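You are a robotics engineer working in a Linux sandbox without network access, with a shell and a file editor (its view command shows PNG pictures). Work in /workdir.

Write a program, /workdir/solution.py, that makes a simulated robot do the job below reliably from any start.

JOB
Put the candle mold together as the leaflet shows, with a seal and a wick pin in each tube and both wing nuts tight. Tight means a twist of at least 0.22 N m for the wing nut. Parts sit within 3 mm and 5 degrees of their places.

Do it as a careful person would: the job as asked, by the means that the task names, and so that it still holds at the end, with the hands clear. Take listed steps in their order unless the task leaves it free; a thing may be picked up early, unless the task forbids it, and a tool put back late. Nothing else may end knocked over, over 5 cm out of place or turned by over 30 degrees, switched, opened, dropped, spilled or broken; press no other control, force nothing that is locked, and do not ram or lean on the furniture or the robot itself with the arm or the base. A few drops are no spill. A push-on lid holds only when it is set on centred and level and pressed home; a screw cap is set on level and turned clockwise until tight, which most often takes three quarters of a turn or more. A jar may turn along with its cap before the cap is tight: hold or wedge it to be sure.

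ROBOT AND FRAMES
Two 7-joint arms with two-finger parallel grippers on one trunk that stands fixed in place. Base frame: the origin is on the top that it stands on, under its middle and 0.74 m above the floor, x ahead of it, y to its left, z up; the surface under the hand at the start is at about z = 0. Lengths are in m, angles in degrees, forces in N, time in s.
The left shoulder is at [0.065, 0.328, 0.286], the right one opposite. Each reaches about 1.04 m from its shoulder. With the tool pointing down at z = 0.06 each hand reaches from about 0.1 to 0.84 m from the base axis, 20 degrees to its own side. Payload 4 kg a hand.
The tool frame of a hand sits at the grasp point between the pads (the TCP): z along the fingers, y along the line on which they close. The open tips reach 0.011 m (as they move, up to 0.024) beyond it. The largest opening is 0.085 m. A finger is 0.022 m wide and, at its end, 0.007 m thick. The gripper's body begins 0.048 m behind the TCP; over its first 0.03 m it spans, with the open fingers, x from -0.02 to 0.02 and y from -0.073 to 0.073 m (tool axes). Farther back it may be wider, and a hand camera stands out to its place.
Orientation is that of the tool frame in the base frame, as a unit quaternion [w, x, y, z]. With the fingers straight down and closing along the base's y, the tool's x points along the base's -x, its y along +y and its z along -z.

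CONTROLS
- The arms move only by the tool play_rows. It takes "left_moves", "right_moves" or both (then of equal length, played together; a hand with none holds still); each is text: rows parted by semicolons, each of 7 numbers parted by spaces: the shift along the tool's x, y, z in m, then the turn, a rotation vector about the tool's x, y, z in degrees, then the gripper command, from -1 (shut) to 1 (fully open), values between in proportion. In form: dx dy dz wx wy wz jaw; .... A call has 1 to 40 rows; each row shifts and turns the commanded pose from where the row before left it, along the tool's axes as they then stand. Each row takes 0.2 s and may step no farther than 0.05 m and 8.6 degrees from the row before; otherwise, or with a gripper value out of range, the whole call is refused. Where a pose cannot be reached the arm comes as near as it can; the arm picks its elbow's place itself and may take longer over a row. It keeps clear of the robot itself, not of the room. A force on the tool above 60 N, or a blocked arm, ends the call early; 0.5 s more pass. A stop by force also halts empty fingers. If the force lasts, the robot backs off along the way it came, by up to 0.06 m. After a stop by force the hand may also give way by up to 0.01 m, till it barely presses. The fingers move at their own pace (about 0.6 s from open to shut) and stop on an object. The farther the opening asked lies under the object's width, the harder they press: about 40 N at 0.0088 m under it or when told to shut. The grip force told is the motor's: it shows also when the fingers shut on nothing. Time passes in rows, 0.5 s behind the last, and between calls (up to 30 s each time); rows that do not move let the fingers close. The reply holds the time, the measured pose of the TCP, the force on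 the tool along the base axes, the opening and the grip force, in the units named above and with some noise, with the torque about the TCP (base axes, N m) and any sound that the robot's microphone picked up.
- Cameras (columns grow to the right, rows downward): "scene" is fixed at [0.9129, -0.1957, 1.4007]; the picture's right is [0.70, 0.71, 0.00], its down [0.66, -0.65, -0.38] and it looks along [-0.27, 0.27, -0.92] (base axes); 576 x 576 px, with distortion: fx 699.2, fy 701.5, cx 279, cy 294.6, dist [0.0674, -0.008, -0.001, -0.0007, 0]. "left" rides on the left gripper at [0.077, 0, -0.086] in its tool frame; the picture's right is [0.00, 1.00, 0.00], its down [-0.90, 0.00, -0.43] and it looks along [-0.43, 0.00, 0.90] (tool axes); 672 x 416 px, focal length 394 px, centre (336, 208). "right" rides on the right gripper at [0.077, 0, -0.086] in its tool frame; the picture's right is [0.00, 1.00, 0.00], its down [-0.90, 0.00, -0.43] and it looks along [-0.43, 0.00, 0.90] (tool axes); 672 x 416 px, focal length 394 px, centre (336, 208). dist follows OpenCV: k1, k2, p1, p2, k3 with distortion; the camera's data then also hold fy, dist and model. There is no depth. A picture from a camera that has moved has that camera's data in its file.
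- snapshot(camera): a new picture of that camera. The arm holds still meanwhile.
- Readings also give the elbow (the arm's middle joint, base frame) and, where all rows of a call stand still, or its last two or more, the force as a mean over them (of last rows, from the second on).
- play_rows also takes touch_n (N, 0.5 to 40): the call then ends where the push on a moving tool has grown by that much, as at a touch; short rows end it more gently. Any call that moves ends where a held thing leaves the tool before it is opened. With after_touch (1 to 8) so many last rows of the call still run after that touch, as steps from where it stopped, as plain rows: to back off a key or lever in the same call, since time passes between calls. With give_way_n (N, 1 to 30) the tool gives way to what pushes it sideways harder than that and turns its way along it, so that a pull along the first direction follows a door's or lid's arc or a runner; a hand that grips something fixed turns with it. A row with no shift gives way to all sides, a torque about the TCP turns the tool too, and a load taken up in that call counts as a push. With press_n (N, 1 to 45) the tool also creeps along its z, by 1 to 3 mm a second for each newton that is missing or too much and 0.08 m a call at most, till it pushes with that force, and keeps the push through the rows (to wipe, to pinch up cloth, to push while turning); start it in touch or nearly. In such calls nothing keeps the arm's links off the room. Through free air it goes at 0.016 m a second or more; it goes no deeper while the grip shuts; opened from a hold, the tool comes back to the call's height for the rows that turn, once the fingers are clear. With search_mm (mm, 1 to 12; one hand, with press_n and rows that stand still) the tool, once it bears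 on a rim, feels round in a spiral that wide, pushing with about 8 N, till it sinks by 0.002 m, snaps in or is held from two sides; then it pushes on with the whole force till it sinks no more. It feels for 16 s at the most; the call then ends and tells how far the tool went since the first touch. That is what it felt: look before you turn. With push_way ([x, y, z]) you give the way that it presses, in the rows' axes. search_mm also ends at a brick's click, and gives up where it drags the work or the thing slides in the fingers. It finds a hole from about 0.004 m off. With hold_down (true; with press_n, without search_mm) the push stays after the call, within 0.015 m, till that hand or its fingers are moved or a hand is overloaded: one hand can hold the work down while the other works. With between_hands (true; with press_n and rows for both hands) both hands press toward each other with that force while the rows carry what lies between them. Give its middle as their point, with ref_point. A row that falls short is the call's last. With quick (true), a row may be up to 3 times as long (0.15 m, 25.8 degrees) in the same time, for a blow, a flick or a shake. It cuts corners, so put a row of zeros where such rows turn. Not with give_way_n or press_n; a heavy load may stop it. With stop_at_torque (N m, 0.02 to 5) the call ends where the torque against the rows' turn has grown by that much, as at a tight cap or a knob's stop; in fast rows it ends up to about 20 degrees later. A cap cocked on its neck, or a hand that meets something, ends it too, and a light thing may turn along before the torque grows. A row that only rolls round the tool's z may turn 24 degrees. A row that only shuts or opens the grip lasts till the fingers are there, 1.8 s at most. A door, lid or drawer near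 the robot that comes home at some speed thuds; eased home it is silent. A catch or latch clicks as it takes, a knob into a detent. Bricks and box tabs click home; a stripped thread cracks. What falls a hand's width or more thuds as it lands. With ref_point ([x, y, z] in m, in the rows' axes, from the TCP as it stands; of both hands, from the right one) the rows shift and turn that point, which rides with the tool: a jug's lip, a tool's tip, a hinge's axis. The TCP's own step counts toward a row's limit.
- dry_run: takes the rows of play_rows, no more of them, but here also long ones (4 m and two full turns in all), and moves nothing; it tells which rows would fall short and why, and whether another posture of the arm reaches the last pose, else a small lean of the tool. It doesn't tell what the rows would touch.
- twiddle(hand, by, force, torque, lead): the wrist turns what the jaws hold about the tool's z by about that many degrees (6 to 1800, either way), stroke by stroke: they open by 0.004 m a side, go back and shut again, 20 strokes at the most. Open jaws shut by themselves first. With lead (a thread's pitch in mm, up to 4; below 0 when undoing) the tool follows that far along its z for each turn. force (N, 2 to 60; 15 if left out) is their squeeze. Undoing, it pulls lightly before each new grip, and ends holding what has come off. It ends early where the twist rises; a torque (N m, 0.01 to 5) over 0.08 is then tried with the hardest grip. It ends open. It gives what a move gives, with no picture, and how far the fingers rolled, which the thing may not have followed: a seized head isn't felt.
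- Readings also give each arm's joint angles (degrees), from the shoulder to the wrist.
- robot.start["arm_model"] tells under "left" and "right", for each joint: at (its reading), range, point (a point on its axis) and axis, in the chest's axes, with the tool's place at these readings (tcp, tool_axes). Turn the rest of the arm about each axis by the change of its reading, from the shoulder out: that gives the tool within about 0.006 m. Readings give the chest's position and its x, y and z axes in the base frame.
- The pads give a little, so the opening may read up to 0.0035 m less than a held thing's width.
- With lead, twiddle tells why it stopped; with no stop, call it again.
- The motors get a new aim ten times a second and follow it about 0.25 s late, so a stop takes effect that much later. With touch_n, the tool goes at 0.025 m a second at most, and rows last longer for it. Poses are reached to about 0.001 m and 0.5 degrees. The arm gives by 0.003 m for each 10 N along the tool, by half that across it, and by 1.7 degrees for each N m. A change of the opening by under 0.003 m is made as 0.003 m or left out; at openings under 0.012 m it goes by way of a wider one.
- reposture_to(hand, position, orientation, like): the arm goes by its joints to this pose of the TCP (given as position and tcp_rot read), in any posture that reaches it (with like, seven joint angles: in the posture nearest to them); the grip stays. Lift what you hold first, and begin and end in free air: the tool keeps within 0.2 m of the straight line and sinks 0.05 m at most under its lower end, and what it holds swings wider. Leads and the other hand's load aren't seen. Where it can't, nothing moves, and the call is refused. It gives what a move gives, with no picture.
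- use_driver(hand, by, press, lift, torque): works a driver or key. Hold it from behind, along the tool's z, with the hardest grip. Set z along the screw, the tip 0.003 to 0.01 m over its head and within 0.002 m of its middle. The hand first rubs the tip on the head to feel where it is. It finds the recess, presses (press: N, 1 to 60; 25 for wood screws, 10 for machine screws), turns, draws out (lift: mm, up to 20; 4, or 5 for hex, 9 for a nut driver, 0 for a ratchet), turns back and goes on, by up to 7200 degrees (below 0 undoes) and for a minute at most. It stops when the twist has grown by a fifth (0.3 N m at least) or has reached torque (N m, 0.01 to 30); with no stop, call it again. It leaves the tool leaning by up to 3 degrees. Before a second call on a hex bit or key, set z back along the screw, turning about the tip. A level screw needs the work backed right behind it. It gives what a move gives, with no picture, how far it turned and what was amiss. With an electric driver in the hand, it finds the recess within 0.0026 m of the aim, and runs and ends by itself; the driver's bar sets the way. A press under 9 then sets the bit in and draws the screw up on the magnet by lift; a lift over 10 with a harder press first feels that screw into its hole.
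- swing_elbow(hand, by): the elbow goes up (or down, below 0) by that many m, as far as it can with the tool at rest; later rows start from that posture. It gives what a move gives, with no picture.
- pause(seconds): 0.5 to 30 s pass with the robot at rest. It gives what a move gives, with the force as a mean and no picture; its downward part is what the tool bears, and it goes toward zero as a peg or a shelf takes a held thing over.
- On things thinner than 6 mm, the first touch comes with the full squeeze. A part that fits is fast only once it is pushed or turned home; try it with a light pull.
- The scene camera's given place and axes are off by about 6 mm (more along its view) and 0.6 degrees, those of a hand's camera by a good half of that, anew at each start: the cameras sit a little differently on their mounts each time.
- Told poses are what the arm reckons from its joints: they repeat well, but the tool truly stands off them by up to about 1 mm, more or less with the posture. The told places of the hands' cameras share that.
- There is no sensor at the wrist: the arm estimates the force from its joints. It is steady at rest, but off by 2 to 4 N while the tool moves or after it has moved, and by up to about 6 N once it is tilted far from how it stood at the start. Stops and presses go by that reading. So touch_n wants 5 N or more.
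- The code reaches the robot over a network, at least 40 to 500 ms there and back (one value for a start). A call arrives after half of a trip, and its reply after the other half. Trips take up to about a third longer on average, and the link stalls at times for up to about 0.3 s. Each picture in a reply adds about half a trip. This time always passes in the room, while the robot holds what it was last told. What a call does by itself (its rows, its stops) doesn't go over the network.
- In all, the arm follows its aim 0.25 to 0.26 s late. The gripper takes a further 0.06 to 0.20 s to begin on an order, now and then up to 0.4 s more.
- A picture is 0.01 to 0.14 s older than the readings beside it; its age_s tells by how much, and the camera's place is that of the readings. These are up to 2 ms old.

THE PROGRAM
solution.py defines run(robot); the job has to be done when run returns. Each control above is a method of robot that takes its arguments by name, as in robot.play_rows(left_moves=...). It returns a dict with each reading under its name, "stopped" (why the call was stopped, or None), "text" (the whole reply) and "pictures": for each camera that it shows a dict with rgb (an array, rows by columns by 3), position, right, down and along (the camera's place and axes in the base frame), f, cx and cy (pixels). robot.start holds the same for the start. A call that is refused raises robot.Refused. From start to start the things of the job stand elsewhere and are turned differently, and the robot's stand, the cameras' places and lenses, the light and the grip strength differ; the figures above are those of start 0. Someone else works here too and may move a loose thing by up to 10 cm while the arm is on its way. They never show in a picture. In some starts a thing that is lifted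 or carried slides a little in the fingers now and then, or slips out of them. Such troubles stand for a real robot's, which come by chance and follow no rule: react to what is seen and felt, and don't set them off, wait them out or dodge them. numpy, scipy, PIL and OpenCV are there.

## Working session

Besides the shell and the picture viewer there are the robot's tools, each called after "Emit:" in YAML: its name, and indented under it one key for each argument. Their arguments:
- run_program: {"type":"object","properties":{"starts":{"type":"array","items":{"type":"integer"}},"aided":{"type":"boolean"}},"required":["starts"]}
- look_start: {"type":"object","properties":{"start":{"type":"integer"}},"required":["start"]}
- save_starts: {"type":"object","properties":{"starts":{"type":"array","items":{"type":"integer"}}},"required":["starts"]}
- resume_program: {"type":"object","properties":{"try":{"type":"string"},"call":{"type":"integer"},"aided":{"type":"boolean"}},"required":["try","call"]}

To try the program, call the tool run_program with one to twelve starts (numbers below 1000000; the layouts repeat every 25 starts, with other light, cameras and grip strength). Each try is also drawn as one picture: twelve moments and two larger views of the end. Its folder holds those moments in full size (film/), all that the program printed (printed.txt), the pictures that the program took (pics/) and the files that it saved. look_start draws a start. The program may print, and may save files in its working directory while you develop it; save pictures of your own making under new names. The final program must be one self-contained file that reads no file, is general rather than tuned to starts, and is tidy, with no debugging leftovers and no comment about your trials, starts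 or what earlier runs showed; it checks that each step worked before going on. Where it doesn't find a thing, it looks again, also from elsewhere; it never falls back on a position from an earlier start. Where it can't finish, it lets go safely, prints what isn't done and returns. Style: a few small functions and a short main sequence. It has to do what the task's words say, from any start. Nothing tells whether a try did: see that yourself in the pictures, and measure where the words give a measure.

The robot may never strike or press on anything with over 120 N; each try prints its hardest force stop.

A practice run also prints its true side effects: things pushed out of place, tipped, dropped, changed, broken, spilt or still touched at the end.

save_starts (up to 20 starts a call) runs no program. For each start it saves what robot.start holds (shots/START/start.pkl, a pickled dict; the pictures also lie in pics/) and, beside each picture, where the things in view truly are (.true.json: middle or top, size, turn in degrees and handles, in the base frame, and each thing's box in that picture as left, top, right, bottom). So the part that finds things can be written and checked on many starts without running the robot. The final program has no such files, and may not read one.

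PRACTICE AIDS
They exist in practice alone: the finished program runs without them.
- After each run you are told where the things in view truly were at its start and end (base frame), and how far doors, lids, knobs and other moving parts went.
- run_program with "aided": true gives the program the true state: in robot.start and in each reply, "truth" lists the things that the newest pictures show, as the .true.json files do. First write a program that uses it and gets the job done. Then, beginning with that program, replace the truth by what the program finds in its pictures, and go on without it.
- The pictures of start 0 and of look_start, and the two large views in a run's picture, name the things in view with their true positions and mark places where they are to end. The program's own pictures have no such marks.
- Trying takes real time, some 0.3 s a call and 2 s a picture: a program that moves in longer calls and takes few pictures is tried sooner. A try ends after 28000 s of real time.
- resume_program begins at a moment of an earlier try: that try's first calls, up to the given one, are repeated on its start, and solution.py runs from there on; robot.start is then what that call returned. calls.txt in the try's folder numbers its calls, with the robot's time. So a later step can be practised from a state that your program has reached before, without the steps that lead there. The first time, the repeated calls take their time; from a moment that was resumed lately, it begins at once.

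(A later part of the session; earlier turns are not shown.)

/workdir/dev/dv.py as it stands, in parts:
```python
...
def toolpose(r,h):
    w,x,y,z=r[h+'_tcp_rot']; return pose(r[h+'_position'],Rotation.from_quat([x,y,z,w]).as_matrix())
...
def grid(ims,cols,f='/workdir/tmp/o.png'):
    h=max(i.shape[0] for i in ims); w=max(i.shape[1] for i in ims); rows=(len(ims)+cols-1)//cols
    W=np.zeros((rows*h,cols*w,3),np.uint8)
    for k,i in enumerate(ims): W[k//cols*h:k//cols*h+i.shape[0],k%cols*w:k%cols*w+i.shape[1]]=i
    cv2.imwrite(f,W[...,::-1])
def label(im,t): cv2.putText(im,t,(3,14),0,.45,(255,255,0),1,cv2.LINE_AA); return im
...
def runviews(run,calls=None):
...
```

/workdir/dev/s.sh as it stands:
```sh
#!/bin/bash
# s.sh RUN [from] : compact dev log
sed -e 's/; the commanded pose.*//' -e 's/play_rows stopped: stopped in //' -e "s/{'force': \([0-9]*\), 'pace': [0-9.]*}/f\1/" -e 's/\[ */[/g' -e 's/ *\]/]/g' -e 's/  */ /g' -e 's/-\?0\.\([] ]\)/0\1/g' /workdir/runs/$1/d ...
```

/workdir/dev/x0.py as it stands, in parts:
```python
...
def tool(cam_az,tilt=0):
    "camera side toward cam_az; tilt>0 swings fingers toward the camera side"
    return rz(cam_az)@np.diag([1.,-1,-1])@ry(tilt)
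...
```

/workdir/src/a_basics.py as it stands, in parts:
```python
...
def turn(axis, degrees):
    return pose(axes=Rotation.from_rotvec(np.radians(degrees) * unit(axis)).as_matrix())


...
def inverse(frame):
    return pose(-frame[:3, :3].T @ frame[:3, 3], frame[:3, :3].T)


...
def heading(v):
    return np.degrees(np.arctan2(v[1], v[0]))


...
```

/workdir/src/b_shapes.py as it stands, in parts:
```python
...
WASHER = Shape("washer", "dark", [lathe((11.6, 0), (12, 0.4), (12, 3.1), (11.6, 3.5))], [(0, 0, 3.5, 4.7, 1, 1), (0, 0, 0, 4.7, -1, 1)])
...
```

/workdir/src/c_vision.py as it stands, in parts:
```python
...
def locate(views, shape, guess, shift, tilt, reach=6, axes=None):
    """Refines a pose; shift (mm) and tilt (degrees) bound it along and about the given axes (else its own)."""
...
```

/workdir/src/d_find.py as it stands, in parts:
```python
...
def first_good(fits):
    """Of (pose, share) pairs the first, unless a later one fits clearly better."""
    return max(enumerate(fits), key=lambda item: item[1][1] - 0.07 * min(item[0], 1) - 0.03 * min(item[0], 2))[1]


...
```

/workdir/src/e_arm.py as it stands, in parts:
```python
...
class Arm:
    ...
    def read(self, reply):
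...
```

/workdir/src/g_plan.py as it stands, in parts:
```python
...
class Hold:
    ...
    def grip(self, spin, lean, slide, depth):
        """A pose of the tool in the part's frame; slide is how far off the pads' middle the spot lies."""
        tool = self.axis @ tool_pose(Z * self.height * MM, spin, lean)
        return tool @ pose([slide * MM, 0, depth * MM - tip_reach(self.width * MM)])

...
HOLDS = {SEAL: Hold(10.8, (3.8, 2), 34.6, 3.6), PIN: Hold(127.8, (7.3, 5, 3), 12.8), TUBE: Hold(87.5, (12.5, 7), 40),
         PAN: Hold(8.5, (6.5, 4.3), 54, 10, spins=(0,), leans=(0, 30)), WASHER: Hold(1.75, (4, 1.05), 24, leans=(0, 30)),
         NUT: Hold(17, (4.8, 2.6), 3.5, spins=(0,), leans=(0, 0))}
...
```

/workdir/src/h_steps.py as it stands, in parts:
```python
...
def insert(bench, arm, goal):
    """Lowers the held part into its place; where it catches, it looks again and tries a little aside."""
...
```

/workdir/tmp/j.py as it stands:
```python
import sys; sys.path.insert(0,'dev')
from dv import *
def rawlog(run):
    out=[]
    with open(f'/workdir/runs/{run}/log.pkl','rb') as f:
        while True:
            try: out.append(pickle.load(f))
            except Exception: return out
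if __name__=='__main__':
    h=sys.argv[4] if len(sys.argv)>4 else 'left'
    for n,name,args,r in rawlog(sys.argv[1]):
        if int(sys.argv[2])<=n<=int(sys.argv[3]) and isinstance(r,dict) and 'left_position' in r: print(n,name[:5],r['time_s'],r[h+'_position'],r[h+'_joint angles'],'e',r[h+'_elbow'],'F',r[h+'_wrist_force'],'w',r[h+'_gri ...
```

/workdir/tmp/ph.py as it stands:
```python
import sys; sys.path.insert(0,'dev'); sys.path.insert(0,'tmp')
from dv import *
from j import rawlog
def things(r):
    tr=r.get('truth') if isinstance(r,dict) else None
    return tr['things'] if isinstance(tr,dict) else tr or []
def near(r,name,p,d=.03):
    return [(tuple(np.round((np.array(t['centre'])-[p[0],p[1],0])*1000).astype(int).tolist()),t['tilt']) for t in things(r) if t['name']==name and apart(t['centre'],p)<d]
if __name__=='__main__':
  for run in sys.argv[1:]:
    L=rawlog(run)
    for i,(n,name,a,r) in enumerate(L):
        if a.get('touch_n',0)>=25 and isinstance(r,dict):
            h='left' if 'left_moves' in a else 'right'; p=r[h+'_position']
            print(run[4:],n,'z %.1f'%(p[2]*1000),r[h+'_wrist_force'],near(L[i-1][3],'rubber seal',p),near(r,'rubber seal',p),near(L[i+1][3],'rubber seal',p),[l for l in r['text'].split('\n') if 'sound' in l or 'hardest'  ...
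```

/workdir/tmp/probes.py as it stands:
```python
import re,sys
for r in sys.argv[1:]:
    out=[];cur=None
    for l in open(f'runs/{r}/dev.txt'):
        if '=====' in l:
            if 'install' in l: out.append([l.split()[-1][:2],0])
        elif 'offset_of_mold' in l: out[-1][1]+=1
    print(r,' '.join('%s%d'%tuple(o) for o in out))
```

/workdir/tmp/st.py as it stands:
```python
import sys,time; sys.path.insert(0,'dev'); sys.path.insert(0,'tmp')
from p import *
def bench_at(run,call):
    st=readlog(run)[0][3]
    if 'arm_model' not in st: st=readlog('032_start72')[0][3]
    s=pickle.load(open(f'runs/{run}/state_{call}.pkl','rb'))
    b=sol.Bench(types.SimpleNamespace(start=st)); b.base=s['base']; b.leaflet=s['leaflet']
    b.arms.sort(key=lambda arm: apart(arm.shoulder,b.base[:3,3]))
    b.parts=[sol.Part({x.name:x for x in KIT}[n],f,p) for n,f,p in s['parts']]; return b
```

```bash
cd /workdir && cat > tmp/tq2.py <<'E'
import sys; sys.path.insert(0,'dev'); sys.path.insert(0,'tmp')
from ph import *
import re
for run in sys.argv[1:]:
    T=open(f'runs/{run}/dev.txt').read(); L={n:(name,a,r) for n,name,a,r in rawlog(run)}
    print(run)
    for m in re.finditer(r'#(\d+) \S+ +screw_tight',T):
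        n=int(m[1])
        for k in range(n-2,n+2):
            name,a,r=L[k]
            if name!='play_rows': continue
            h='left' if 'left_moves' in a else 'right'
            print('  ',k,'yaw %.1f w%.1f grip %.0f Tz %.2f %s'%(heading(toolpose(r,h)[:3,0]),r[h+'_gripper_width']*1000,r[h+'_grasp_force'],r[h+'_torque'][2],(r['stopped'] or '')[:170]))
E
python tmp/tq2.py 038_start104 038_start105; python - <<'E'
import sys; sys.path.insert(0,'/workdir/dev'); sys.path.insert(0,'/workdir/tmp')
from ph import *
L={n:(name,a,r) for n,name,a,r in rawlog('038_start122')}
for k in (67,68,69,113,114,115,116,182,183,184,185,233,234,235,236,284,285,286):
    name,a,r=L[k]
    if name=='play_rows': print(k,r['time_s'],np.round(r['left_position'],4),r['left_gripper_width'],r['left_grasp_force'],r['left_wrist_force'],a['left_moves'].split(';')[0].split()[-1],(r['stopped'] or '')[:70])
E
```

```text
038_start104
   870 yaw 5.0 w4.1 grip 29 Tz 0.18 
   871 yaw -102.0 w4.1 grip 29 Tz -0.15 stopped in row 15 (left hand): the torque grew by the amount asked; the commanded pose is now the measured one
   872 yaw -103.8 w4.1 grip 30 Tz 0.02 stopped in row 3 (left hand): the torque grew by the amount asked; the commanded pose is now the measured one
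   873 yaw -103.8 w20.1 grip 0 Tz 0.17 
   886 yaw 31.7 w4.1 grip 30 Tz 0.08 
   887 yaw -65.3 w4.1 grip 30 Tz 0.13 stopped in row 13 (left hand): the torque grew by the amount asked; the commanded pose is now the measured one
   888 yaw -72.0 w4.1 grip 29 Tz 0.17 stopped in row 4 (left hand): the torque grew by the amount asked; the commanded pose is now the measured one
   889 yaw -72.0 w20.1 grip 0 Tz 0.19 
   908 yaw 75.5 w4.1 grip 29 Tz 0.35 
   909 yaw 72.8 w4.1 grip 29 Tz 0.10 stopped in row 2 (left hand): the torque grew by the amount asked; the commanded pose is now the measured one
   910 yaw 72.0 w4.1 grip 30 Tz 0.35 stopped in row 3 (left hand): the torque grew by the amount asked; the commanded pose is now the measured one
   911 yaw 71.4 w20.1 grip 0 Tz 0.24 
   932 yaw 107.8 w4.1 grip 29 Tz 0.16 
   933 yaw 104.2 w4.1 grip 30 Tz -0.13 stopped in row 2 (left hand): the torque grew by the amount asked; the commanded pose is now the measured one
   934 yaw 102.3 w4.1 grip 30 Tz 0.03 stopped in row 3 (left hand): the torque grew by the amount asked; the commanded pose is now the measured one
   935 yaw 102.8 w20.1 grip 0 Tz 0.21 
038_start105
   818 yaw 9.1 w4.0 grip 17 Tz 0.08 
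   819 yaw -105.3 w6.9 grip 19 Tz 0.44 stopped in row 16 (left hand): the torque grew by the amount asked; the commanded pose is now the measured one
   820 yaw -124.9 w12.9 grip 20 Tz 0.62 
   821 yaw -125.9 w22.8 grip 0 Tz 0.10 
   835 yaw 40.9 w4.0 grip 16 Tz 0.10 
   836 yaw -77.0 w7.3 grip 20 Tz 0.53 stopped in row 16 (left hand): the torque grew by the amount asked; the commanded pose is now the measured one
   837 yaw -96.5 w13.2 grip 20 Tz 0.63 
   838 yaw -97.5 w23.1 grip 0 Tz 0.07 
   859 yaw 77.3 w4.0 grip 17 Tz -0.12 
   860 yaw 71.9 w5.9 grip 19 Tz 0.38 stopped in row 3 (left hand): the torque grew by the amount asked; the commanded pose is now the measured one
   861 yaw 52.1 w13.5 grip 20 Tz 0.63 
   862 yaw 51.1 w23.8 grip 0 Tz 0.09 
   883 yaw 105.9 w4.0 grip 17 Tz 0.04 
   884 yaw 100.7 w5.9 grip 18 Tz 0.49 stopped in row 3 (left hand): the torque grew by the amount asked; the commanded pose is now the measured one
   885 yaw 81.4 w13.5 grip 20 Tz 0.64 
   886 yaw 80.1 w23.8 grip 0 Tz 0.01 
67 151.6 [0.5689 0.3745 0.0391] 0.0504 0.0 [-2.2, 1.4, 1.5] 0.190588 
68 152.7 [0.569  0.3747 0.0394] 0.032 7.0 [-2.3, 0.1, 1.0] -0.270588 
69 154.1 [0.5686 0.3743 0.0795] 0.0324 6.7 [-1.6, -1.0, -1.9] -0.270588 
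113 238.5 [0.7012 0.4761 0.0301] 0.0513 0.0 [1.3, -0.5, -1.3] 0.190588 
114 239.5 [0.7013 0.4761 0.0302] 0.032 6.7 [0.8, -0.8, -0.5] -0.270588 
115 240.6 [0.7019 0.476  0.071 ] 0.0313 0.1 [-0.9, -0.9, -0.8] -0.270588 stopped in row 4 (left hand): the held thing left the tool; the comman
116 241.7 [0.7019 0.476  0.0714] 0.0271 0.0 [-0.4, 0.1, -0.7] -0.364706 
182 368.4 [ 0.3487 -0.1787  0.0386] 0.0513 0.1 [-2.0, -2.1, 0.1] 0.190588 
183 370.3 [ 0.3481 -0.1787  0.0393] 0.0324 5.1 [0.1, -1.3, -0.4] -0.270588 stopped in row 1 (left hand): the held thing left the tool; the comman
184 371.6 [ 0.3481 -0.1787  0.0396] 0.0324 4.0 [-1.1, -0.8, -1.5] -0.270588 stopped in row 1 (left hand): the held thing left the tool; the comman
185 372.6 [ 0.3482 -0.1787  0.0394] 0.0421 0.0 [-1.1, -1.0, -1.0] -0.002353 
233 467.1 [ 0.3476 -0.179   0.0387] 0.0513 0.0 [-0.6, 0.0, 0.6] 0.190588 
234 469.0 [ 0.3473 -0.1789  0.0395] 0.0324 3.8 [0.0, -0.4, -0.9] -0.270588 stopped in row 1 (left hand): the held thing left the tool; the comman
235 470.2 [ 0.3472 -0.1791  0.0394] 0.0324 7.3 [0.0, 0.1, -0.5] -0.270588 stopped in row 1 (left hand): the held thing left the tool; the comman
236 471.4 [ 0.3472 -0.1792  0.0394] 0.0428 0.1 [-0.3, -0.2, -0.7] -0.002353 
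284 565.7 [ 0.3471 -0.179   0.0394] 0.0504 0.0 [-2.4, -1.5, 1.4] 0.190588 
285 567.0 [ 0.3471 -0.1791  0.0396] 0.0324 5.5 [-2.2, -0.8, 1.4] -0.270588 
286 568.6 [ 0.3475 -0.1793  0.0791] 0.0324 5.4 [0.2, -1.0, -1.8] -0.270588 
```

```bash
cd /workdir && dev/s.sh 038_start110 | sed -n '/===== 22/,/===== 24/p' | cut -c1-170; dev/s.sh 038_start102 | sed -n '/#250/,/#330/p' | cut -c1-170 | head -24; cat > tmp/u5.py <<'E'
import sys; sys.path.insert(0,'/workdir/dev'); sys.path.insert(0,'/workdir/tmp')
from ph import *
L={n:(name,a,r) for n,name,a,r in rawlog('038_start110')}
for k in range(460,492):
    name,a,r=L[k]
    if 'left_position' in r: print(k,name,r['time_s'],np.round(r['left_position'],4),r['left_gripper_width'],r['left_grasp_force'],r['left_wrist_force'],(r['stopped'] or '')[:70],[l for l in r['text'].split('\n') if 'sound' in l])
st,V=runviews('038_start110',set(range(455,480)))
grid([label(v.rgb.clip(0,255).astype(np.uint8).copy(),str(n)) for n,v in V.items()][-4:],2)
E
python tmp/u5.py
```

```text
#433 833s ===== 22 install washer
#433 833s choose s0/d4.0 washer direct l e3.6 (2.0/16 1.6/16) a0 lean 0>0 roll -0>-78 at [0.304 -0.252 0.022]
#439 856s inspect n2 [0.98, 0.97] 0.97 moved d [0 -0.1 0] r [0 0 -3.] 
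#442 867s inspect n1 [0.9] 0.90 moved d [-0.2 -0.3 0] r [0 0 0.2] 
#444 870s grasp width 23.9 tool err d [-0.6 -0.4 0.5] r [-0.1 -0.1 -0.3]
#447 875s check_load [0.57, 0.58, 0.55] w 23.9 grip d [1.5 1.3 -2.4] r [0 0.1 0] 
#449 876s check_load [0.57, 0.56, 0.55] w 23.9 grip d [0.5 0.2 -0.6] r [0 0.1 0] 
#449 876s offset_of_mold [0.3 0.1 0] 0.44
#453 882s feel f6 above 17.5 xy [0.7 0.2] F [-1.8 0.3 1.8] touch
#456 885s check_load [0.12, 0.17, 0.55] w 23.9 grip d [-1.4 0 2.6] r [0.2 -19.7 0] 
#456 885s offset_of_mold [0.1 0.1 0] 0.61
#459 890s feel f6 above 14.4 xy [0.4 -0.2] F [-2.6 -0.4 -0.9] touch
#462 893s check_load [0.69, 0.69, 0.68] w 23.9 grip d [-0.2 -0.2 0.4] r [0.1 0 0] 
#462 893s offset_of_mold [0.4 0.6 0] 0.54
#466 899s feel f6 above 14.7 xy [0.2 0.2] F [-1.4 -0.6 0.5] touch
#470 903s check_load [0.65, 0.61, 0.67] w 23.9 grip d [1.3 0 -1.8] r [0 0.2 0] 
#470 903s offset_of_mold [0.4 0.3 0] 0.51
#474 910s feel f6 above 12.6 xy [0.2 0.1] F [-1. -1.8 0.6] touch
#478 914s check_load TROUBLE the washer is not in the fingers as it was
#478 914s insert TROUBLE the washer is not in the fingers as it was
#478 914s install TROUBLE the washer is not in the fingers as it was
#482 920s travel SHORT d [17.5 38.5 172.6] r [2.4 2.3 8.6] [66.4, 67.1, 4.4, 11.9, 0.1, 117.6, 15.0]
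#483 920s set_down TROUBLE something is in the left hand's way
#488 926s back_off 
#492 931s fit_in_place washer n2 0.15 NONE
#520 971s follow_base 0.81 d [0.2 0 0] r [0 0 0]
#520 971s recognise 14 views: seal 0 wick pin 0 tube 0 pan 0 washer 2 wing nut 2
#520 971s choose s0/d1.0 washer direct l e3.9 (3.8/16 1.6/16) a0 lean 0>0 roll -4>-78 at [0.368 -0.254 0.011]
#524 987s inspect n2 [0.85, 0.86] 0.85 moved d [-0.1 0 0] r [0 0 -0.2] 
#527 997s inspect n1 [0.87] 0.89 moved d [-0.6 -0.2 0] r [0 0 1.4] 
#530 1003s feel f6 above 4.6 xy [0.1 -0.4] F [-2. -0.2 2.9] touch
#532 1005s grasp width 22.9 tool err d [0.2 -0.5 -1.6] r [-0.2 -0.1 0]
#535 1010s check_load [0.52, 0.52, 0.57] w 22.9 grip d [0.7 0.8 -1.1] r [0 0.1 0] 
#537 1011s check_load [0.54, 0.56, 0.55] w 22.9 grip d [0.1 0.1 -0.2] r [0 0 0] 
#537 1011s offset_of_mold [0 0 0] 0.50
#540 1018s feel f6 above 3.5 xy [-0.2 -0.2] F [-2. 0.7 3.4] touch
#543 1020s fit_in_place washer n1 0.67 d [0.6 0 1.] 
#543 1020s ===== 23 install washer
#547 1029s inspect n2 [0.96, 0.94] 0.95 moved d [-0.5 -0.2 0] r [0 0 1.3] 
#550 1039s inspect n1 [0.91] 0.92 moved d [0.2 -0.4 0] r [0 0 -0.1] 
#552 1043s grasp width 23.9 tool err d [0.8 -1.1 0.9] r [0.1 0.1 -0.1]
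#555 1048s check_load [0.69, 0.68, 0.51] w 23.9 grip d [0.9 1.5 -1.1] r [0 0 0] 
#557 1049s check_load [0.7, 0.7, 0.74] w 23.9 grip d [0.2 0.1 -0.2] r [0 -0.1 0] 
#557 1049s offset_of_mold [-0.1 -0.3 0] 0.84
#561 1057s feel f6 above 3.7 xy [0.4 0.1] F [-1.6 -0.6 1.2] touch
#564 1059s fit_in_place washer n1 0.71 d [-0.2 -0.3 0.6] 
#564 1059s ===== 24 install wing nut
#250 563s inspect n1 [0.73] 0.08 moved d [0 0 0] r [0.1 0.1 0] 
#252 567s grasp width 12.8 tool err d [0.3 0.1 0.2] r [-0.2 -0.2 0.4]
 #253 row 4 (left hand): the held thing left the tool
#253 569s install TROUBLE the left arm was stopped: stopped in row 4 (left hand): the held thing left the tool
#257 581s feel {} above 3.7 xy [0.4 -0.2] F [0.9 -0.1 5.] 
#258 583s feel {} above 3.5 xy [0.5 0.2] F [0.7 1. 8.1] 
#258 583s set_down TROUBLE something is in the left hand's way
#263 589s back_off 
#267 595s fit_in_place wick pin n2 0.09 NONE
#295 640s follow_base 0.78 d [0.3 0.1 0] r [0 0 0]
#295 640s recognise 14 views: seal 0 wick pin 1 tube 4 pan 1 washer 2 wing nut 2
#295 640s choose s0/d7.3 wick pin direct l e5.2 (3.3/16 3.4/16) a22 lean 21>22 roll 30>12 at [0.763 0.203 0.077]
#299 661s inspect n2 [0.86, 0.86] 0.19 moved d [0 0 0] r [0 -0.1 0] 
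#303 668s inspect n1 [0.71] 0.09 moved d [0 0 0] r [0.2 0.1 0] 
#305 673s grasp width 12.8 tool err d [0.8 -0.3 0] r [-0.2 -0.1 0.4]
#308 677s check_load [0.59, 0.59] w 12.8 grip d [0.1 0.8 -0.1] r [0 0 0] 
#310 684s check_load [0.53, 0.54] w 12.8 grip d [0.1 0.1 -0.1] r [0 0 0] 
#310 684s offset_of_mold [1.9 -0.8 0] 0.57
#314 693s feel f6 above 2.5 xy [0.3 0.5] F [0.8 -1.4 5.6] 
#317 696s fit_in_place wick pin n1 0.77 d [0 0 0] 
#317 696s ===== 13 install tube
#317 696s choose s0/d12.5 tube direct l e6.6 (3.8/16 2.9/16) a0 lean 0>0 roll 5>30 at [0.659 0.215 0.059]
#321 702s inspect n2 [0.81, 0.8] 0.77 moved d [0.1 -0.2 0] r [0 0 5.5] 
#324 710s inspect n1 [0.8] 0.76 moved d [-0.3 -0.1 0] r [0 0 1.5] 
460 play_rows 891.9 [ 0.3611 -0.0256  0.2031] 0.0239 17.6 [-1.6, 1.4, -1.9]  []
461 play_rows 893.0 [ 0.3618 -0.027   0.204 ] 0.0239 17.4 [-1.9, 0.9, -1.4]  []
463 play_rows 894.9 [ 0.3606 -0.0277  0.1716] 0.0239 17.3 [-3.7, -0.1, 0.4]  []
464 play_rows 895.9 [ 0.3608 -0.0277  0.1717] 0.0239 18.0 [-2.7, -0.1, 0.9]  []
465 play_rows 896.9 [ 0.3606 -0.0277  0.1716] 0.0239 17.8 [-1.8, 0.1, 0.7]  []
466 play_rows 899.3 [ 0.3607 -0.0275  0.1638] 0.0239 17.5 [-1.4, -0.6, 0.5] stopped in row 9 (left hand): the force on the tool changed by as much []
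467 play_rows 900.9 [ 0.3601 -0.0278  0.2035] 0.0239 17.8 [-2.9, 0.5, -1.7]  []
468 play_rows 902.0 [ 0.3605 -0.0271  0.204 ] 0.0239 17.5 [-3.4, 0.2, -1.2]  []
469 play_rows 903.0 [ 0.3621 -0.0265  0.2039] 0.0239 17.4 [-2.4, 0.2, -0.5]  []
471 play_rows 904.9 [ 0.3632 -0.0232  0.1712] 0.0239 17.1 [-3.2, 0.4, 1.4]  []
472 play_rows 905.9 [ 0.3642 -0.0233  0.1725] 0.0239 17.4 [-2.6, 0.7, 1.6]  []
473 play_rows 906.9 [ 0.3641 -0.0235  0.1714] 0.0239 17.2 [-2.4, 0.4, 1.6]  []
474 play_rows 909.6 [ 0.364  -0.0233  0.1618] 0.0236 16.2 [-1.0, -1.8, 0.6] stopped in row 10 (left hand): the force on the tool changed by as muc []
475 play_rows 911.5 [ 0.3635 -0.0237  0.2029] 0.0232 15.7 [0.1, -0.1, 0.6]  []
476 play_rows 912.5 [ 0.3617 -0.0255  0.2032] 0.0232 15.7 [0.3, -0.1, 1.0]  []
477 play_rows 913.5 [ 0.3623 -0.0249  0.203 ] 0.0232 16.0 [-0.4, -0.5, 0.9]  []
479 play_rows 915.1 [ 0.3624 -0.025   0.203 ] 0.0232 24.6 [-0.5, -0.4, 0.8]  []
480 play_rows 916.5 [ 0.3626 -0.0247  0.2435] 0.0232 24.5 [-1.6, -1.1, -3.1]  []
481 play_rows 918.4 [ 0.3408 -0.1693  0.2199] 0.0232 25.0 [-1.4, 1.0, 0.1]  []
482 play_rows 919.7 [ 0.3239 -0.2185  0.2127] 0.0232 25.3 [0.0, -0.2, 0.6]  []
483 play_rows 920.5 [ 0.3217 -0.2198  0.2121] 0.0232 25.4 [0.6, -0.8, -0.4]  []
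484 play_rows 921.5 [ 0.3218 -0.2198  0.212 ] 0.0332 0.1 [0.4, -0.9, -0.3]  []
485 play_rows 922.6 [ 0.3218 -0.2198  0.212 ] 0.0332 0.0 [0.6, -0.9, -0.3]  []
486 play_rows 923.4 [ 0.3218 -0.2198  0.2121] 0.0332 0.1 [0.6, -0.9, -0.4]  []
487 play_rows 924.5 [ 0.3218 -0.2198  0.212 ] 0.0332 0.0 [0.7, -0.9, -0.4]  []
488 play_rows 925.5 [ 0.3218 -0.2198  0.212 ] 0.0332 0.1 [0.5, -0.9, -0.4]  []
489 play_rows 928.4 [ 0.352  -0.0048  0.2658] 0.0332 0.0 [-1.5, -1.6, -0.5]  []
491 play_rows 931.0 [ 0.327  -0.0114  0.2616] 0.0332 0.0 [-1.4, 1.8, -0.8]  []
```

View /workdir/tmp/o.png

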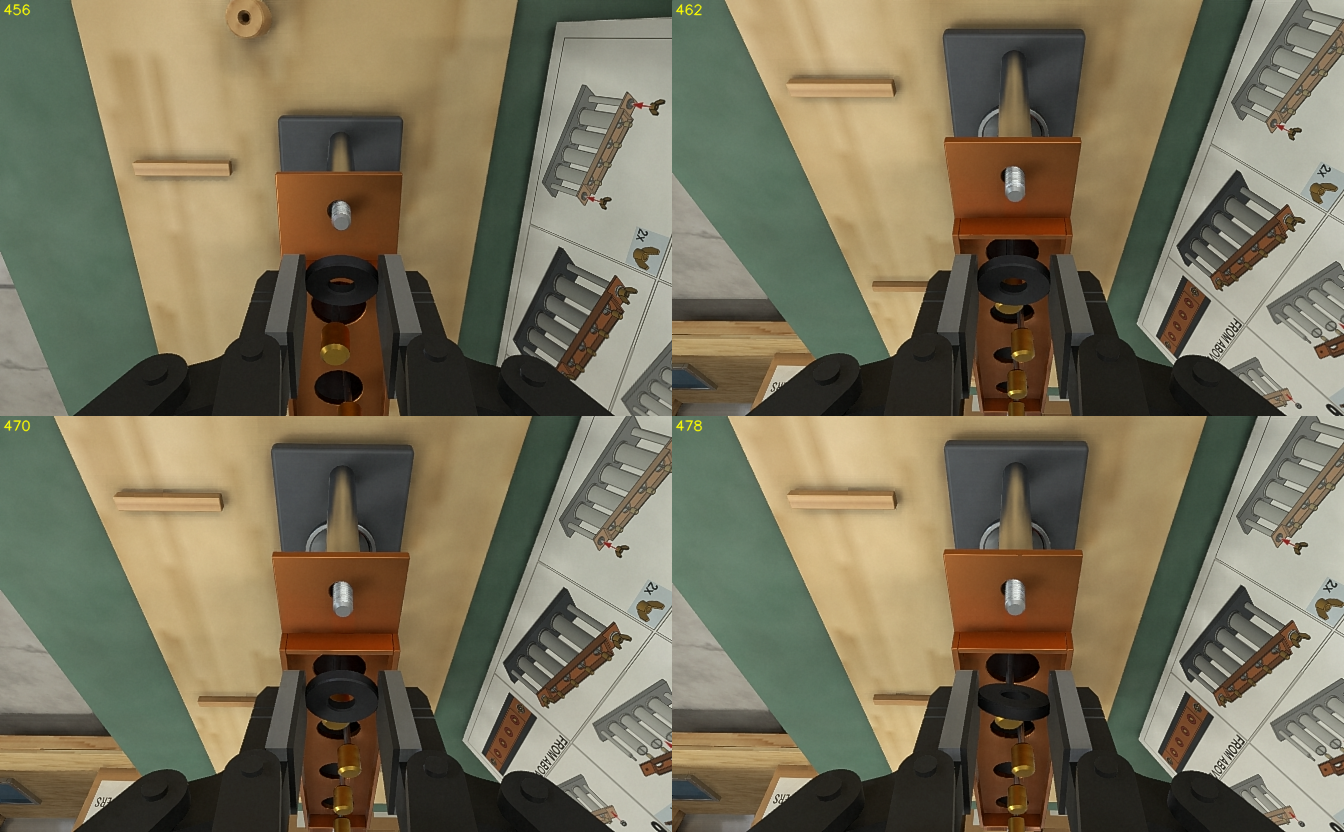

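```bash
cd /workdir && cat > tmp/ws.py <<'E'
import re,sys,glob,subprocess
kind=sys.argv[1]
for d in sorted(glob.glob('runs/03[1-9]_*')+glob.glob('runs/04*')):
    try: T=subprocess.run(['dev/s.sh',d[5:]],capture_output=True,text=True).stdout
    except Exception: continue
    for sec in re.split(r'(?=#\d+ \S+ =====)',T):
        if not re.match(r'#\d+ \S+ ===== \d+ install '+kind,sec): continue
        out=d[5:]+' '
        for l in sec.split('\n'):
            if m:=re.search(r'#(\d+).*grasp width.*tool err d (\[.*?\])',l): out+=' G#%s%s'%(m[1],m[2])
            elif m:=re.search(r'check_load .*grip d (\[.*?\]) r \[\S+ (\S+)',l): out+=' L'+m[1]+('r'+m[2] if abs(float(m[2]))>1 else '')
            elif m:=re.search(r'offset_of_mold (\[.*?\])',l): out+=' o'+m[1].replace(' 0]',']')
            elif m:=re.search(r'feel f6 above (\S+)',l): out+=' <<%s>>'%m[1]
            elif 'install TROUBLE' in l: out+=' TROUBLE'
        print(out[:260])
E
python tmp/ws.py washer
```

```text
031_start50  G#561[0.1 -0.2 -0.1] L[-0.3 0.2 0.1] L[0.1 0 -0.2] o[0.2 0.7] <<14.4>> L[0 0 -0.1] o[0.1 0.6] <<4.5>>
031_start50  G#589[-0.2 -0.4 -0.7] L[-0.5 0.6 0] L[-0.2 0 0.2] o[-0.7 0.7] <<7.3>>
031_start53  G#480[0.3 -0.7 -0.4] L[0.7 0.2 -0.4] L[0.2 0.3 -0.2] o[-0.1 -0.2] <<6.0>>
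031_start53  G#501[0.9 -0.9 0.3] L[1.1 1.1 -1.4] L[0.1 0.1 0] o[-0.8 -0.9] <<7.4>>
031_start56  G#468[0.7 -0.4 0.1] L[0.3 -0.5 -0.7] L[0.1 0 -0.1] o[0.1 0.1] <<5.5>>
031_start56  G#490[0.2 0.2 0.1] L[0.7 -0.4 -0.6] L[0 0 0] o[0.2 0.8] <<7.9>>
031_start61  G#526[0.3 0.3 0.1] TROUBLE G#609[0.5 -0.1 -0.1] L[-0.1 -0.1 1.2] L[-0.1 0 0.2] o[0.1 -0.3] <<5.6>>
031_start61  G#635[-0.4 -0.1 0.3] L[-0.2 -0.1 -0.4] L[0.7 0.1 -0.9] o[-0.2 -0.5] <<14.8>> L[0.2 0 -0.2] o[-0.3 -0.4] <<7.7>>
032_start59  G#503[0.3 0.5 -0.1] L[0 -0.3 -0.5] L[0.1 0 -0.1] o[-0.1 0.3] <<5.4>>
032_start59  G#524[-0.2 -0.1 0.1] L[-0.2 0.5 0.3] L[0 0 0] o[0.1 0.4] <<6.4>>
032_start64  G#489[0.5 -0.3 0] L[0.1 0.2 -0.1] L[0 0 0.1] o[1. 0] <<4.0>>
032_start64  G#511[0.2 0.1 0] L[-0.2 0.3 0.1] L[0 0 0] o[1.1 0] <<5.4>>
032_start66  G#601[-0.2 0.6 0.4] L[-0.3 -0.4 -1.1] L[0.1 0 -0.1] o[-0.2 1.] <<5.0>>
032_start66  G#626[0.3 0.3 0] L[-1.1 -0.3 0.3] L[0 0 0] o[-0.7 1.] <<6.3>>
032_start69  G#495[0 -0.4 -0.1] L[0.5 0.4 -0.3] L[0.1 0.1 -0.1] o[0.8 0.1] <<4.5>>
032_start69  G#516[0.1 -0.3 -0.5] L[0.9 0.7 -0.6] L[0.1 0.1 -0.1] o[0.9 0.4] <<5.1>>
032_start72  G#443[0.4 0.3 -0.2] L[-0.3 -0.5 -0.4] L[0 0 0] o[0.4 0.6] <<4.3>>
032_start72  G#464[0.2 0.3 0.1] L[0.3 -0.2 -0.5] L[0.1 -0.1 -0.1] o[0.3 0.5] <<5.7>>
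035_start76  G#496[0.3 0.3 0.3] L[0.7 -0.6 -1.4] L[0.2 0 -0.4] o[0.7 -0.1] <<5.9>>
035_start76  G#515[-0.3 0.5 -0.6] L[0.3 -0.5 -0.5] L[0.3 0 -0.4] o[0.5 0.5] <<5.8>>
035_start89  G#718[-0.1 -0.2 0.1] L[0.3 0.9 0.4] L[0 0 0] o[0.6 -0.3] <<3.3>>
035_start89  G#741[-0.5 -0.1 -0.5] L[0.3 1. -0.2] L[0.1 0 0] o[1.2 0.2] <<6.1>>
035_start90  G#502[0.2 0.2 1.7] L[-0.2 -0.3 -1.] L[0.1 0 -0.1] o[-0.1 0.7] <<3.5>>
035_start90  G#524[-0.1 0.3 -0.5] L[0.4 0 -1.1] L[0.3 0.1 -0.4] o[-0.3 0.5] <<5.7>>
035_start92  G#562[0.1 0.1 0] L[0.2 0 -0.2] L[0 0 0] o[0.3 -0.4] <<4.5>>
035_start92  G#583[0.5 0.5 -0.1] L[0.4 -0.3 -0.7] L[0.1 0 -0.1] o[0.5 -0.4] <<6.5>>
035_start98  G#466[-0.1 -0.3 -0.4] L[0.4 0.5 0.1] L[0 0.1 0] o[0.1 -0.5] <<4.5>>
035_start98  G#488[0.1 0 -0.1] L[0.4 0.4 0.2] L[-0.1 0 0.2] o[-0.1 -0.8] <<6.5>>
038_start102  G#490[-0.1 -0.3 -0.3] L[0.3 0.3 0] L[0 0 0] o[-0.2 -0.3] <<4.6>>
038_start102  G#510[-0.4 0.1 0.2] L[0 0.2 0.4] L[0 0 0.1] o[0 0] <<7.5>>
038_start104  G#515[-0.1 0.1 0] L[-0.5 0.5 -0.4] L[0 0.1 0] o[0.5 0.1] <<5.4>>
038_start104  G#538[0.2 0 0] L[0.2 0.5 0] L[0.1 0 -0.1] o[0 0] <<8.9>>
038_start105  G#489[-0.4 0.7 -0.5] L[-0.3 0.4 -0.1] L[0.1 0 -0.1] o[0 0] <<4.2>>
038_start105  G#510[0.2 0.7 0] L[0.2 -0.2 0] L[0 0 0] o[0.7 0] <<5.0>>
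038_start107  G#431[0.1 0.4 1.] L[0.2 -0.2 -0.6] L[1.4 -0.3 -2.5] o[0.3 0.3] <<5.9>>
038_start107  G#452[0.1 -0.5 -0.1] L[0.1 0.8 -0.7] L[0 0 0] o[0.1 -0.9] <<7.5>>
038_start108  G#505[-0.3 -0.3 -0.3] L[-0.2 0.1 -0.3] L[0 0 0] o[0.1 -0.1] <<5.0>>
038_start108  G#527[0.3 -0.1 -0.1] L[0 -0.2 -0.6] L[0.1 0 -0.1] o[0.6 0.5] <<14.8>> L[0.2 0 -0.3] o[0.4 0.4] <<7.0>>
038_start110  G#444[-0.6 -0.4 0.5] L[1.5 1.3 -2.4] L[0.5 0.2 -0.6] o[0.3 0.1] <<17.5>> L[-1.4 0 2.6]r-19.7 o[0.1 0.1] <<14.4>> L[-0.2 -0.2 0.4] o[0.4 0.6] <<14.7>> L[1.3 0 -1.8] o[0.4 0.3] <<12.6>> TROUBLE <<4.6>> G#532[0.2 -0.5 -1.6] L[0.7 0.8 -1.1] L[0.1 0.1
038_start110  G#552[0.8 -1.1 0.9] L[0.9 1.5 -1.1] L[0.2 0.1 -0.2] o[-0.1 -0.3] <<3.7>>
038_start117  G#473[0.4 -0.1 0.4] L[-1. 0.1 -3.4] L[0 0 0] o[0.2 -0.4] <<7.6>>
038_start117  G#494[0.3 -0.2 0.2] L[0.5 0.5 -1.1] L[0.1 0 -0.1] o[0.5 -0.3] <<6.9>>
038_start122  G#585[0.9 0 0.5] L[-0.1 -0.9 0.1] L[-0.1 0 0.1] o[0.5 0.6] <<3.7>>
038_start122  G#606[0.1 0 -0.1] L[0.3 0.1 -0.2] L[0 0 0] o[0.5 -0.2] <<6.1>>
```

```bash
cd /workdir && cat > tmp/u6.py <<'E'
import sys; sys.path.insert(0,'dev'); sys.path.insert(0,'tmp')
from st import *
import re
for run in ('038_start110','038_start107','038_start117','035_start76','031_start53','031_start61'):
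    T=open(f'runs/{run}/dev.txt').read(); calls=[]
    for sec in re.split(r'(?=#\d+ \S+ =====)',T):
        if re.match(r'#\d+ \S+ ===== \d+ install washer',sec): calls.append([int(x) for x in re.findall(r'#(\d+) \S+ +check_load',sec)][:2])
    st,V=runviews(run,set(sum(calls,[])))
    for pair in calls:
        out=run+str(pair)
        for side in (1.5,.6,.3,.15):
            g0=g=inverse(HOLDS[WASHER].grip(90,0,0,4))
            for n in pair:
                v=V[n]; level=turn(Z,heading(v.tool[:3,1])+90)
                slips=[((side,.7,1.5),.3,6),((side,.7,6),.3,22),((4,.7,4),(.3,8,.3),22)]
                fits=[locate([v],WASHER,v.tool@g,*s,level) for s in slips]; f,sh=first_good(fits); g=inverse(v.tool)@f
            out+=' | %s %.2f'%(np.round((g-g0)[:3,3]*1000,1),sh)
        print(out)
E
python tmp/u6.py
```

```text
038_start110[447, 449] | [ 1.9  0.7 -2.5] 0.57 | [ 1.5  0.7 -2. ] 0.56 | [ 0.6  0.7 -0.9] 0.55 | [ 0.1  0.6 -0.4] 0.42
038_start110[555, 557] | [ 0.3  0.6 -0.5] 0.69 | [ 0.2  0.7 -0.5] 0.69 | [ 0.1  0.7 -0.4] 0.69 | [ 0.1  0.6 -0.2] 0.70
038_start107[434, 436] | [-1.  -0.1 -3.5] 0.52 | [-0.8 -0.1 -3.9] 0.50 | [-0.4 -0.1 -4.5] 0.49 | [-0.1 -0.1 -4.8] 0.49
038_start107[456, 459] | [ 0.5  0.2 -2.4] 0.67 | [ 0.5  0.2 -2.4] 0.67 | [ 0.5  0.2 -2.4] 0.68 | [ 0.5  0.2 -2.4] 0.67
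038_start117[476, 478] | [ 2.5  0.2 -2.6] 0.73 | [ 4.1  0.2 -5. ] 0.75 | [ 4.1  0.2 -4.9] 0.74 | [0.  0.1 0.4] 0.63
038_start117[497, 499] | [ 3.   0.2 -5.2] 0.68 | [ 0.6  0.3 -1.9] 0.79 | [ 0.6  0.3 -1.9] 0.79 | [ 0.6  0.3 -1.9] 0.79
035_start76[499, 501] | [ 1.  -0.2 -1.4] 0.57 | [ 0.9 -0.1 -1.1] 0.56 | [ 0.5 -0.1 -0.6] 0.56 | [ 0.2 -0.1 -0.2] 0.57
035_start76[518, 521] | [ 0.7 -0.2 -1.5] 0.66 | [ 0.6 -0.2 -1.3] 0.67 | [ 0.2 -0.2 -0.9] 0.65 | [ 0.1 -0.2 -0.6] 0.65
031_start53[483, 485] | [ 0.1  0.3 -1.2] 0.59 | [ 0.1  0.3 -1.1] 0.58 | [ 0.   0.3 -1.1] 0.58 | [ 0.   0.3 -1. ] 0.58
031_start53[504, 507] | [ 0.7  0.3 -2.1] 0.71 | [ 0.7  0.3 -2.1] 0.71 | [ 0.7  0.3 -2.1] 0.71 | [ 0.7  0.3 -2.1] 0.71
031_start61[613, 615] | [-0.1 -0.1 -0.2] 0.60 | [-0.1 -0.1 -0.2] 0.60 | [-0.1 -0.1 -0.2] 0.61 | [-0.1 -0.1 -0.2] 0.61
031_start61[641, 643] | [0.1 0.  0.4] 0.07 | [0.1 0.  0.4] 0.05 | [0.1 0.  0.5] 0.07 | [0.1 0.  0.5] 0.06
```

```bash
cd /workdir && grep -h "SEAL: Hold\|SEAL: Grip" -r bak runs/0[12]*/solution.py | sort | uniq -c | cut -c1-170; cat > tmp/sg.py <<'E'
import sys; sys.path.insert(0,'dev'); sys.path.insert(0,'tmp')
from ph import *
import re
for d in sorted(glob.glob('runs/03[1258]_*')):
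    run=d[5:]; T=open(d+'/dev.txt').read(); L={n:(name,a,r) for n,name,a,r in rawlog(run)}; out=run
    for sec in re.split(r'(?=#\d+ \S+ =====)',T):
        if not re.match(r'#\d+ \S+ ===== \d+ install seal',sec): continue
        for l in sec.split('\n'):
            if m:=re.search(r'#(\d+) \S+ +grasp width',l):
                name,a,r=L[int(m[1])]; h='left' if 'left_moves' in a else 'right'; out+=' %.1f/%.0f'%(r[h+'_gripper_width']*1000,r[h+'_grasp_force'])
            elif 'install TROUBLE' in l: out+=' <%s>'%('LEFT r'+re.search(r'row (\d+)',l)[1] if 'held thing' in l else l.split('TROUBLE')[1][5:25])
    print(out)
E
python tmp/sg.py; python tmp/probes.py $(ls runs | grep ^038)
```

```text
      2 HOLDS = {SEAL: Hold(10.8, (3.8, 2), 34.6, 3.6), PIN: Hold(127.8, (7.3, 5, 3), 12.8), TUBE: Hold(87.5, (12.5, 7), 40),
     34 HOLDS = {SEAL: Hold(10.8, (3.8, 2), 34.6, 31), PIN: Hold(127.8, (7.3, 5, 3), 12.8), TUBE: Hold(87.5, (12.5, 7), 40),
      6 HOLDS = {SEAL: Hold(7, 34.6, 31), PIN: Hold(120.5, 12.8), TUBE: Hold(75, 40), PAN: Hold(2, 54, spins=(0,), lean=30),
031_start50 33.2/6 33.2/5 <seal is not where it> 33.2/6 32.8/5
031_start53 33.2/5 32.8/6 33.2/6 32.8/6
031_start56 32.6/8 32.3/6 33.3/8 32.3/5
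031_start61 33.2/5 32.4/4 32.8/8 31.6/10 <LEFT r4> 32.8/6
032_start59 <seal is not where it> 33.3/5 32.4/4 33.6/4 33.3/4
032_start64 33.3/5 32.9/4 33.3/4 33.3/5
032_start66 <seal is not where it> 33.6/4 33.6/5 <seal is not to be se> 33.6/4 33.6/5
032_start67 32.3/8 33.2/8 <seal is not where it> 32.3/8 33.2/7
032_start69 <seal is not where it> 33.3/6 33.3/7 32.8/6 33.3/9
032_start72 32.4/6 32.9/6 32.9/6 32.4/5
035_start76 32.8/5 31.7/14 <LEFT r3> 32.8/5 33.2/5 33.2/6
035_start89 33.1/6 32.8/6 33.1/5 32.8/6
035_start90 <seal is not where it> 33.6/6 33.1/7 32.4/4 32.9/5
035_start92 31.7/11 <LEFT r4> 32.8/5 40.8/0 <LEFT r1> 32.5/4 32.8/7 32.5/11
035_start93 <seal is not where it> 33.7/5 33.7/5 <thing is in the left> <seal is not where it> <seal is not where it> <seal is not where it> 32.8/5 <thing is in the left> 33.2/4 <thing is in the left> <seal is not where it>
035_start98 32.9/2 33.1/5 33.1/5 32.9/3
038_start102 33.3/4 33.3/4 33.3/5 32.6/4
038_start104 33.7/6 33.2/6 33.2/6 33.2/6
038_start105 32.3/4 32.7/5 <seal is not where it> 33.3/7 33.3/6
038_start107 32.8/5 32.8/8 32.8/5 33.1/7
038_start108 32.8/10 32.8/9 32.8/6 32.8/8
038_start110 33.2/6 32.5/4 33.5/4 33.2/5
038_start117 33.1/7 32.4/5 32.9/5 33.1/6
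038_start122 32.0/7 32.9/8 32.0/7 <LEFT r4> 32.4/6 <LEFT r1> <LEFT r1> 32.4/6
038_start102 se1 se1 se1 se1 pi1 pi1 pi1 pi1 tu1 tu1 tu1 tu1 pa1 wa1 wa1 nu1 nu1
038_start104 se1 se1 se1 se1 pi1 pi1 pi1 pi1 tu1 tu1 tu1 tu1 pa1 wa1 wa1 nu1 nu1
038_start105 se1 se1 se1 se1 pi1 pi1 pi1 pi1 tu1 tu1 tu1 tu1 pa1 wa1 wa1 nu1 nu1
038_start107 se1 se1 se1 se1 pi1 pi1 pi1 pi1 tu1 tu1 tu1 tu1 pa1 wa1 wa1 nu1 nu1
038_start108 se1 se1 se1 se1 pi1 pi1 pi1 pi1 tu1 tu1 tu1 tu1 pa1 wa1 wa2 nu1 nu1
038_start110 se1 se1 se1 se1 pi1 pi1 pi1 pi1 tu1 tu1 tu1 tu1 pa2 wa5 wa1 nu1 nu1
038_start117 se1 se1 se1 se1 pi1 pi1 pi1 pi1 tu1 tu1 tu1 tu1 pa1 wa1 wa1 nu1 nu1
038_start122 se1 se1 se1 se1 pi1 pi1 pi1 pi1 tu1 tu1 tu1 tu1 pa1 wa1 wa1 nu1 nu1
```

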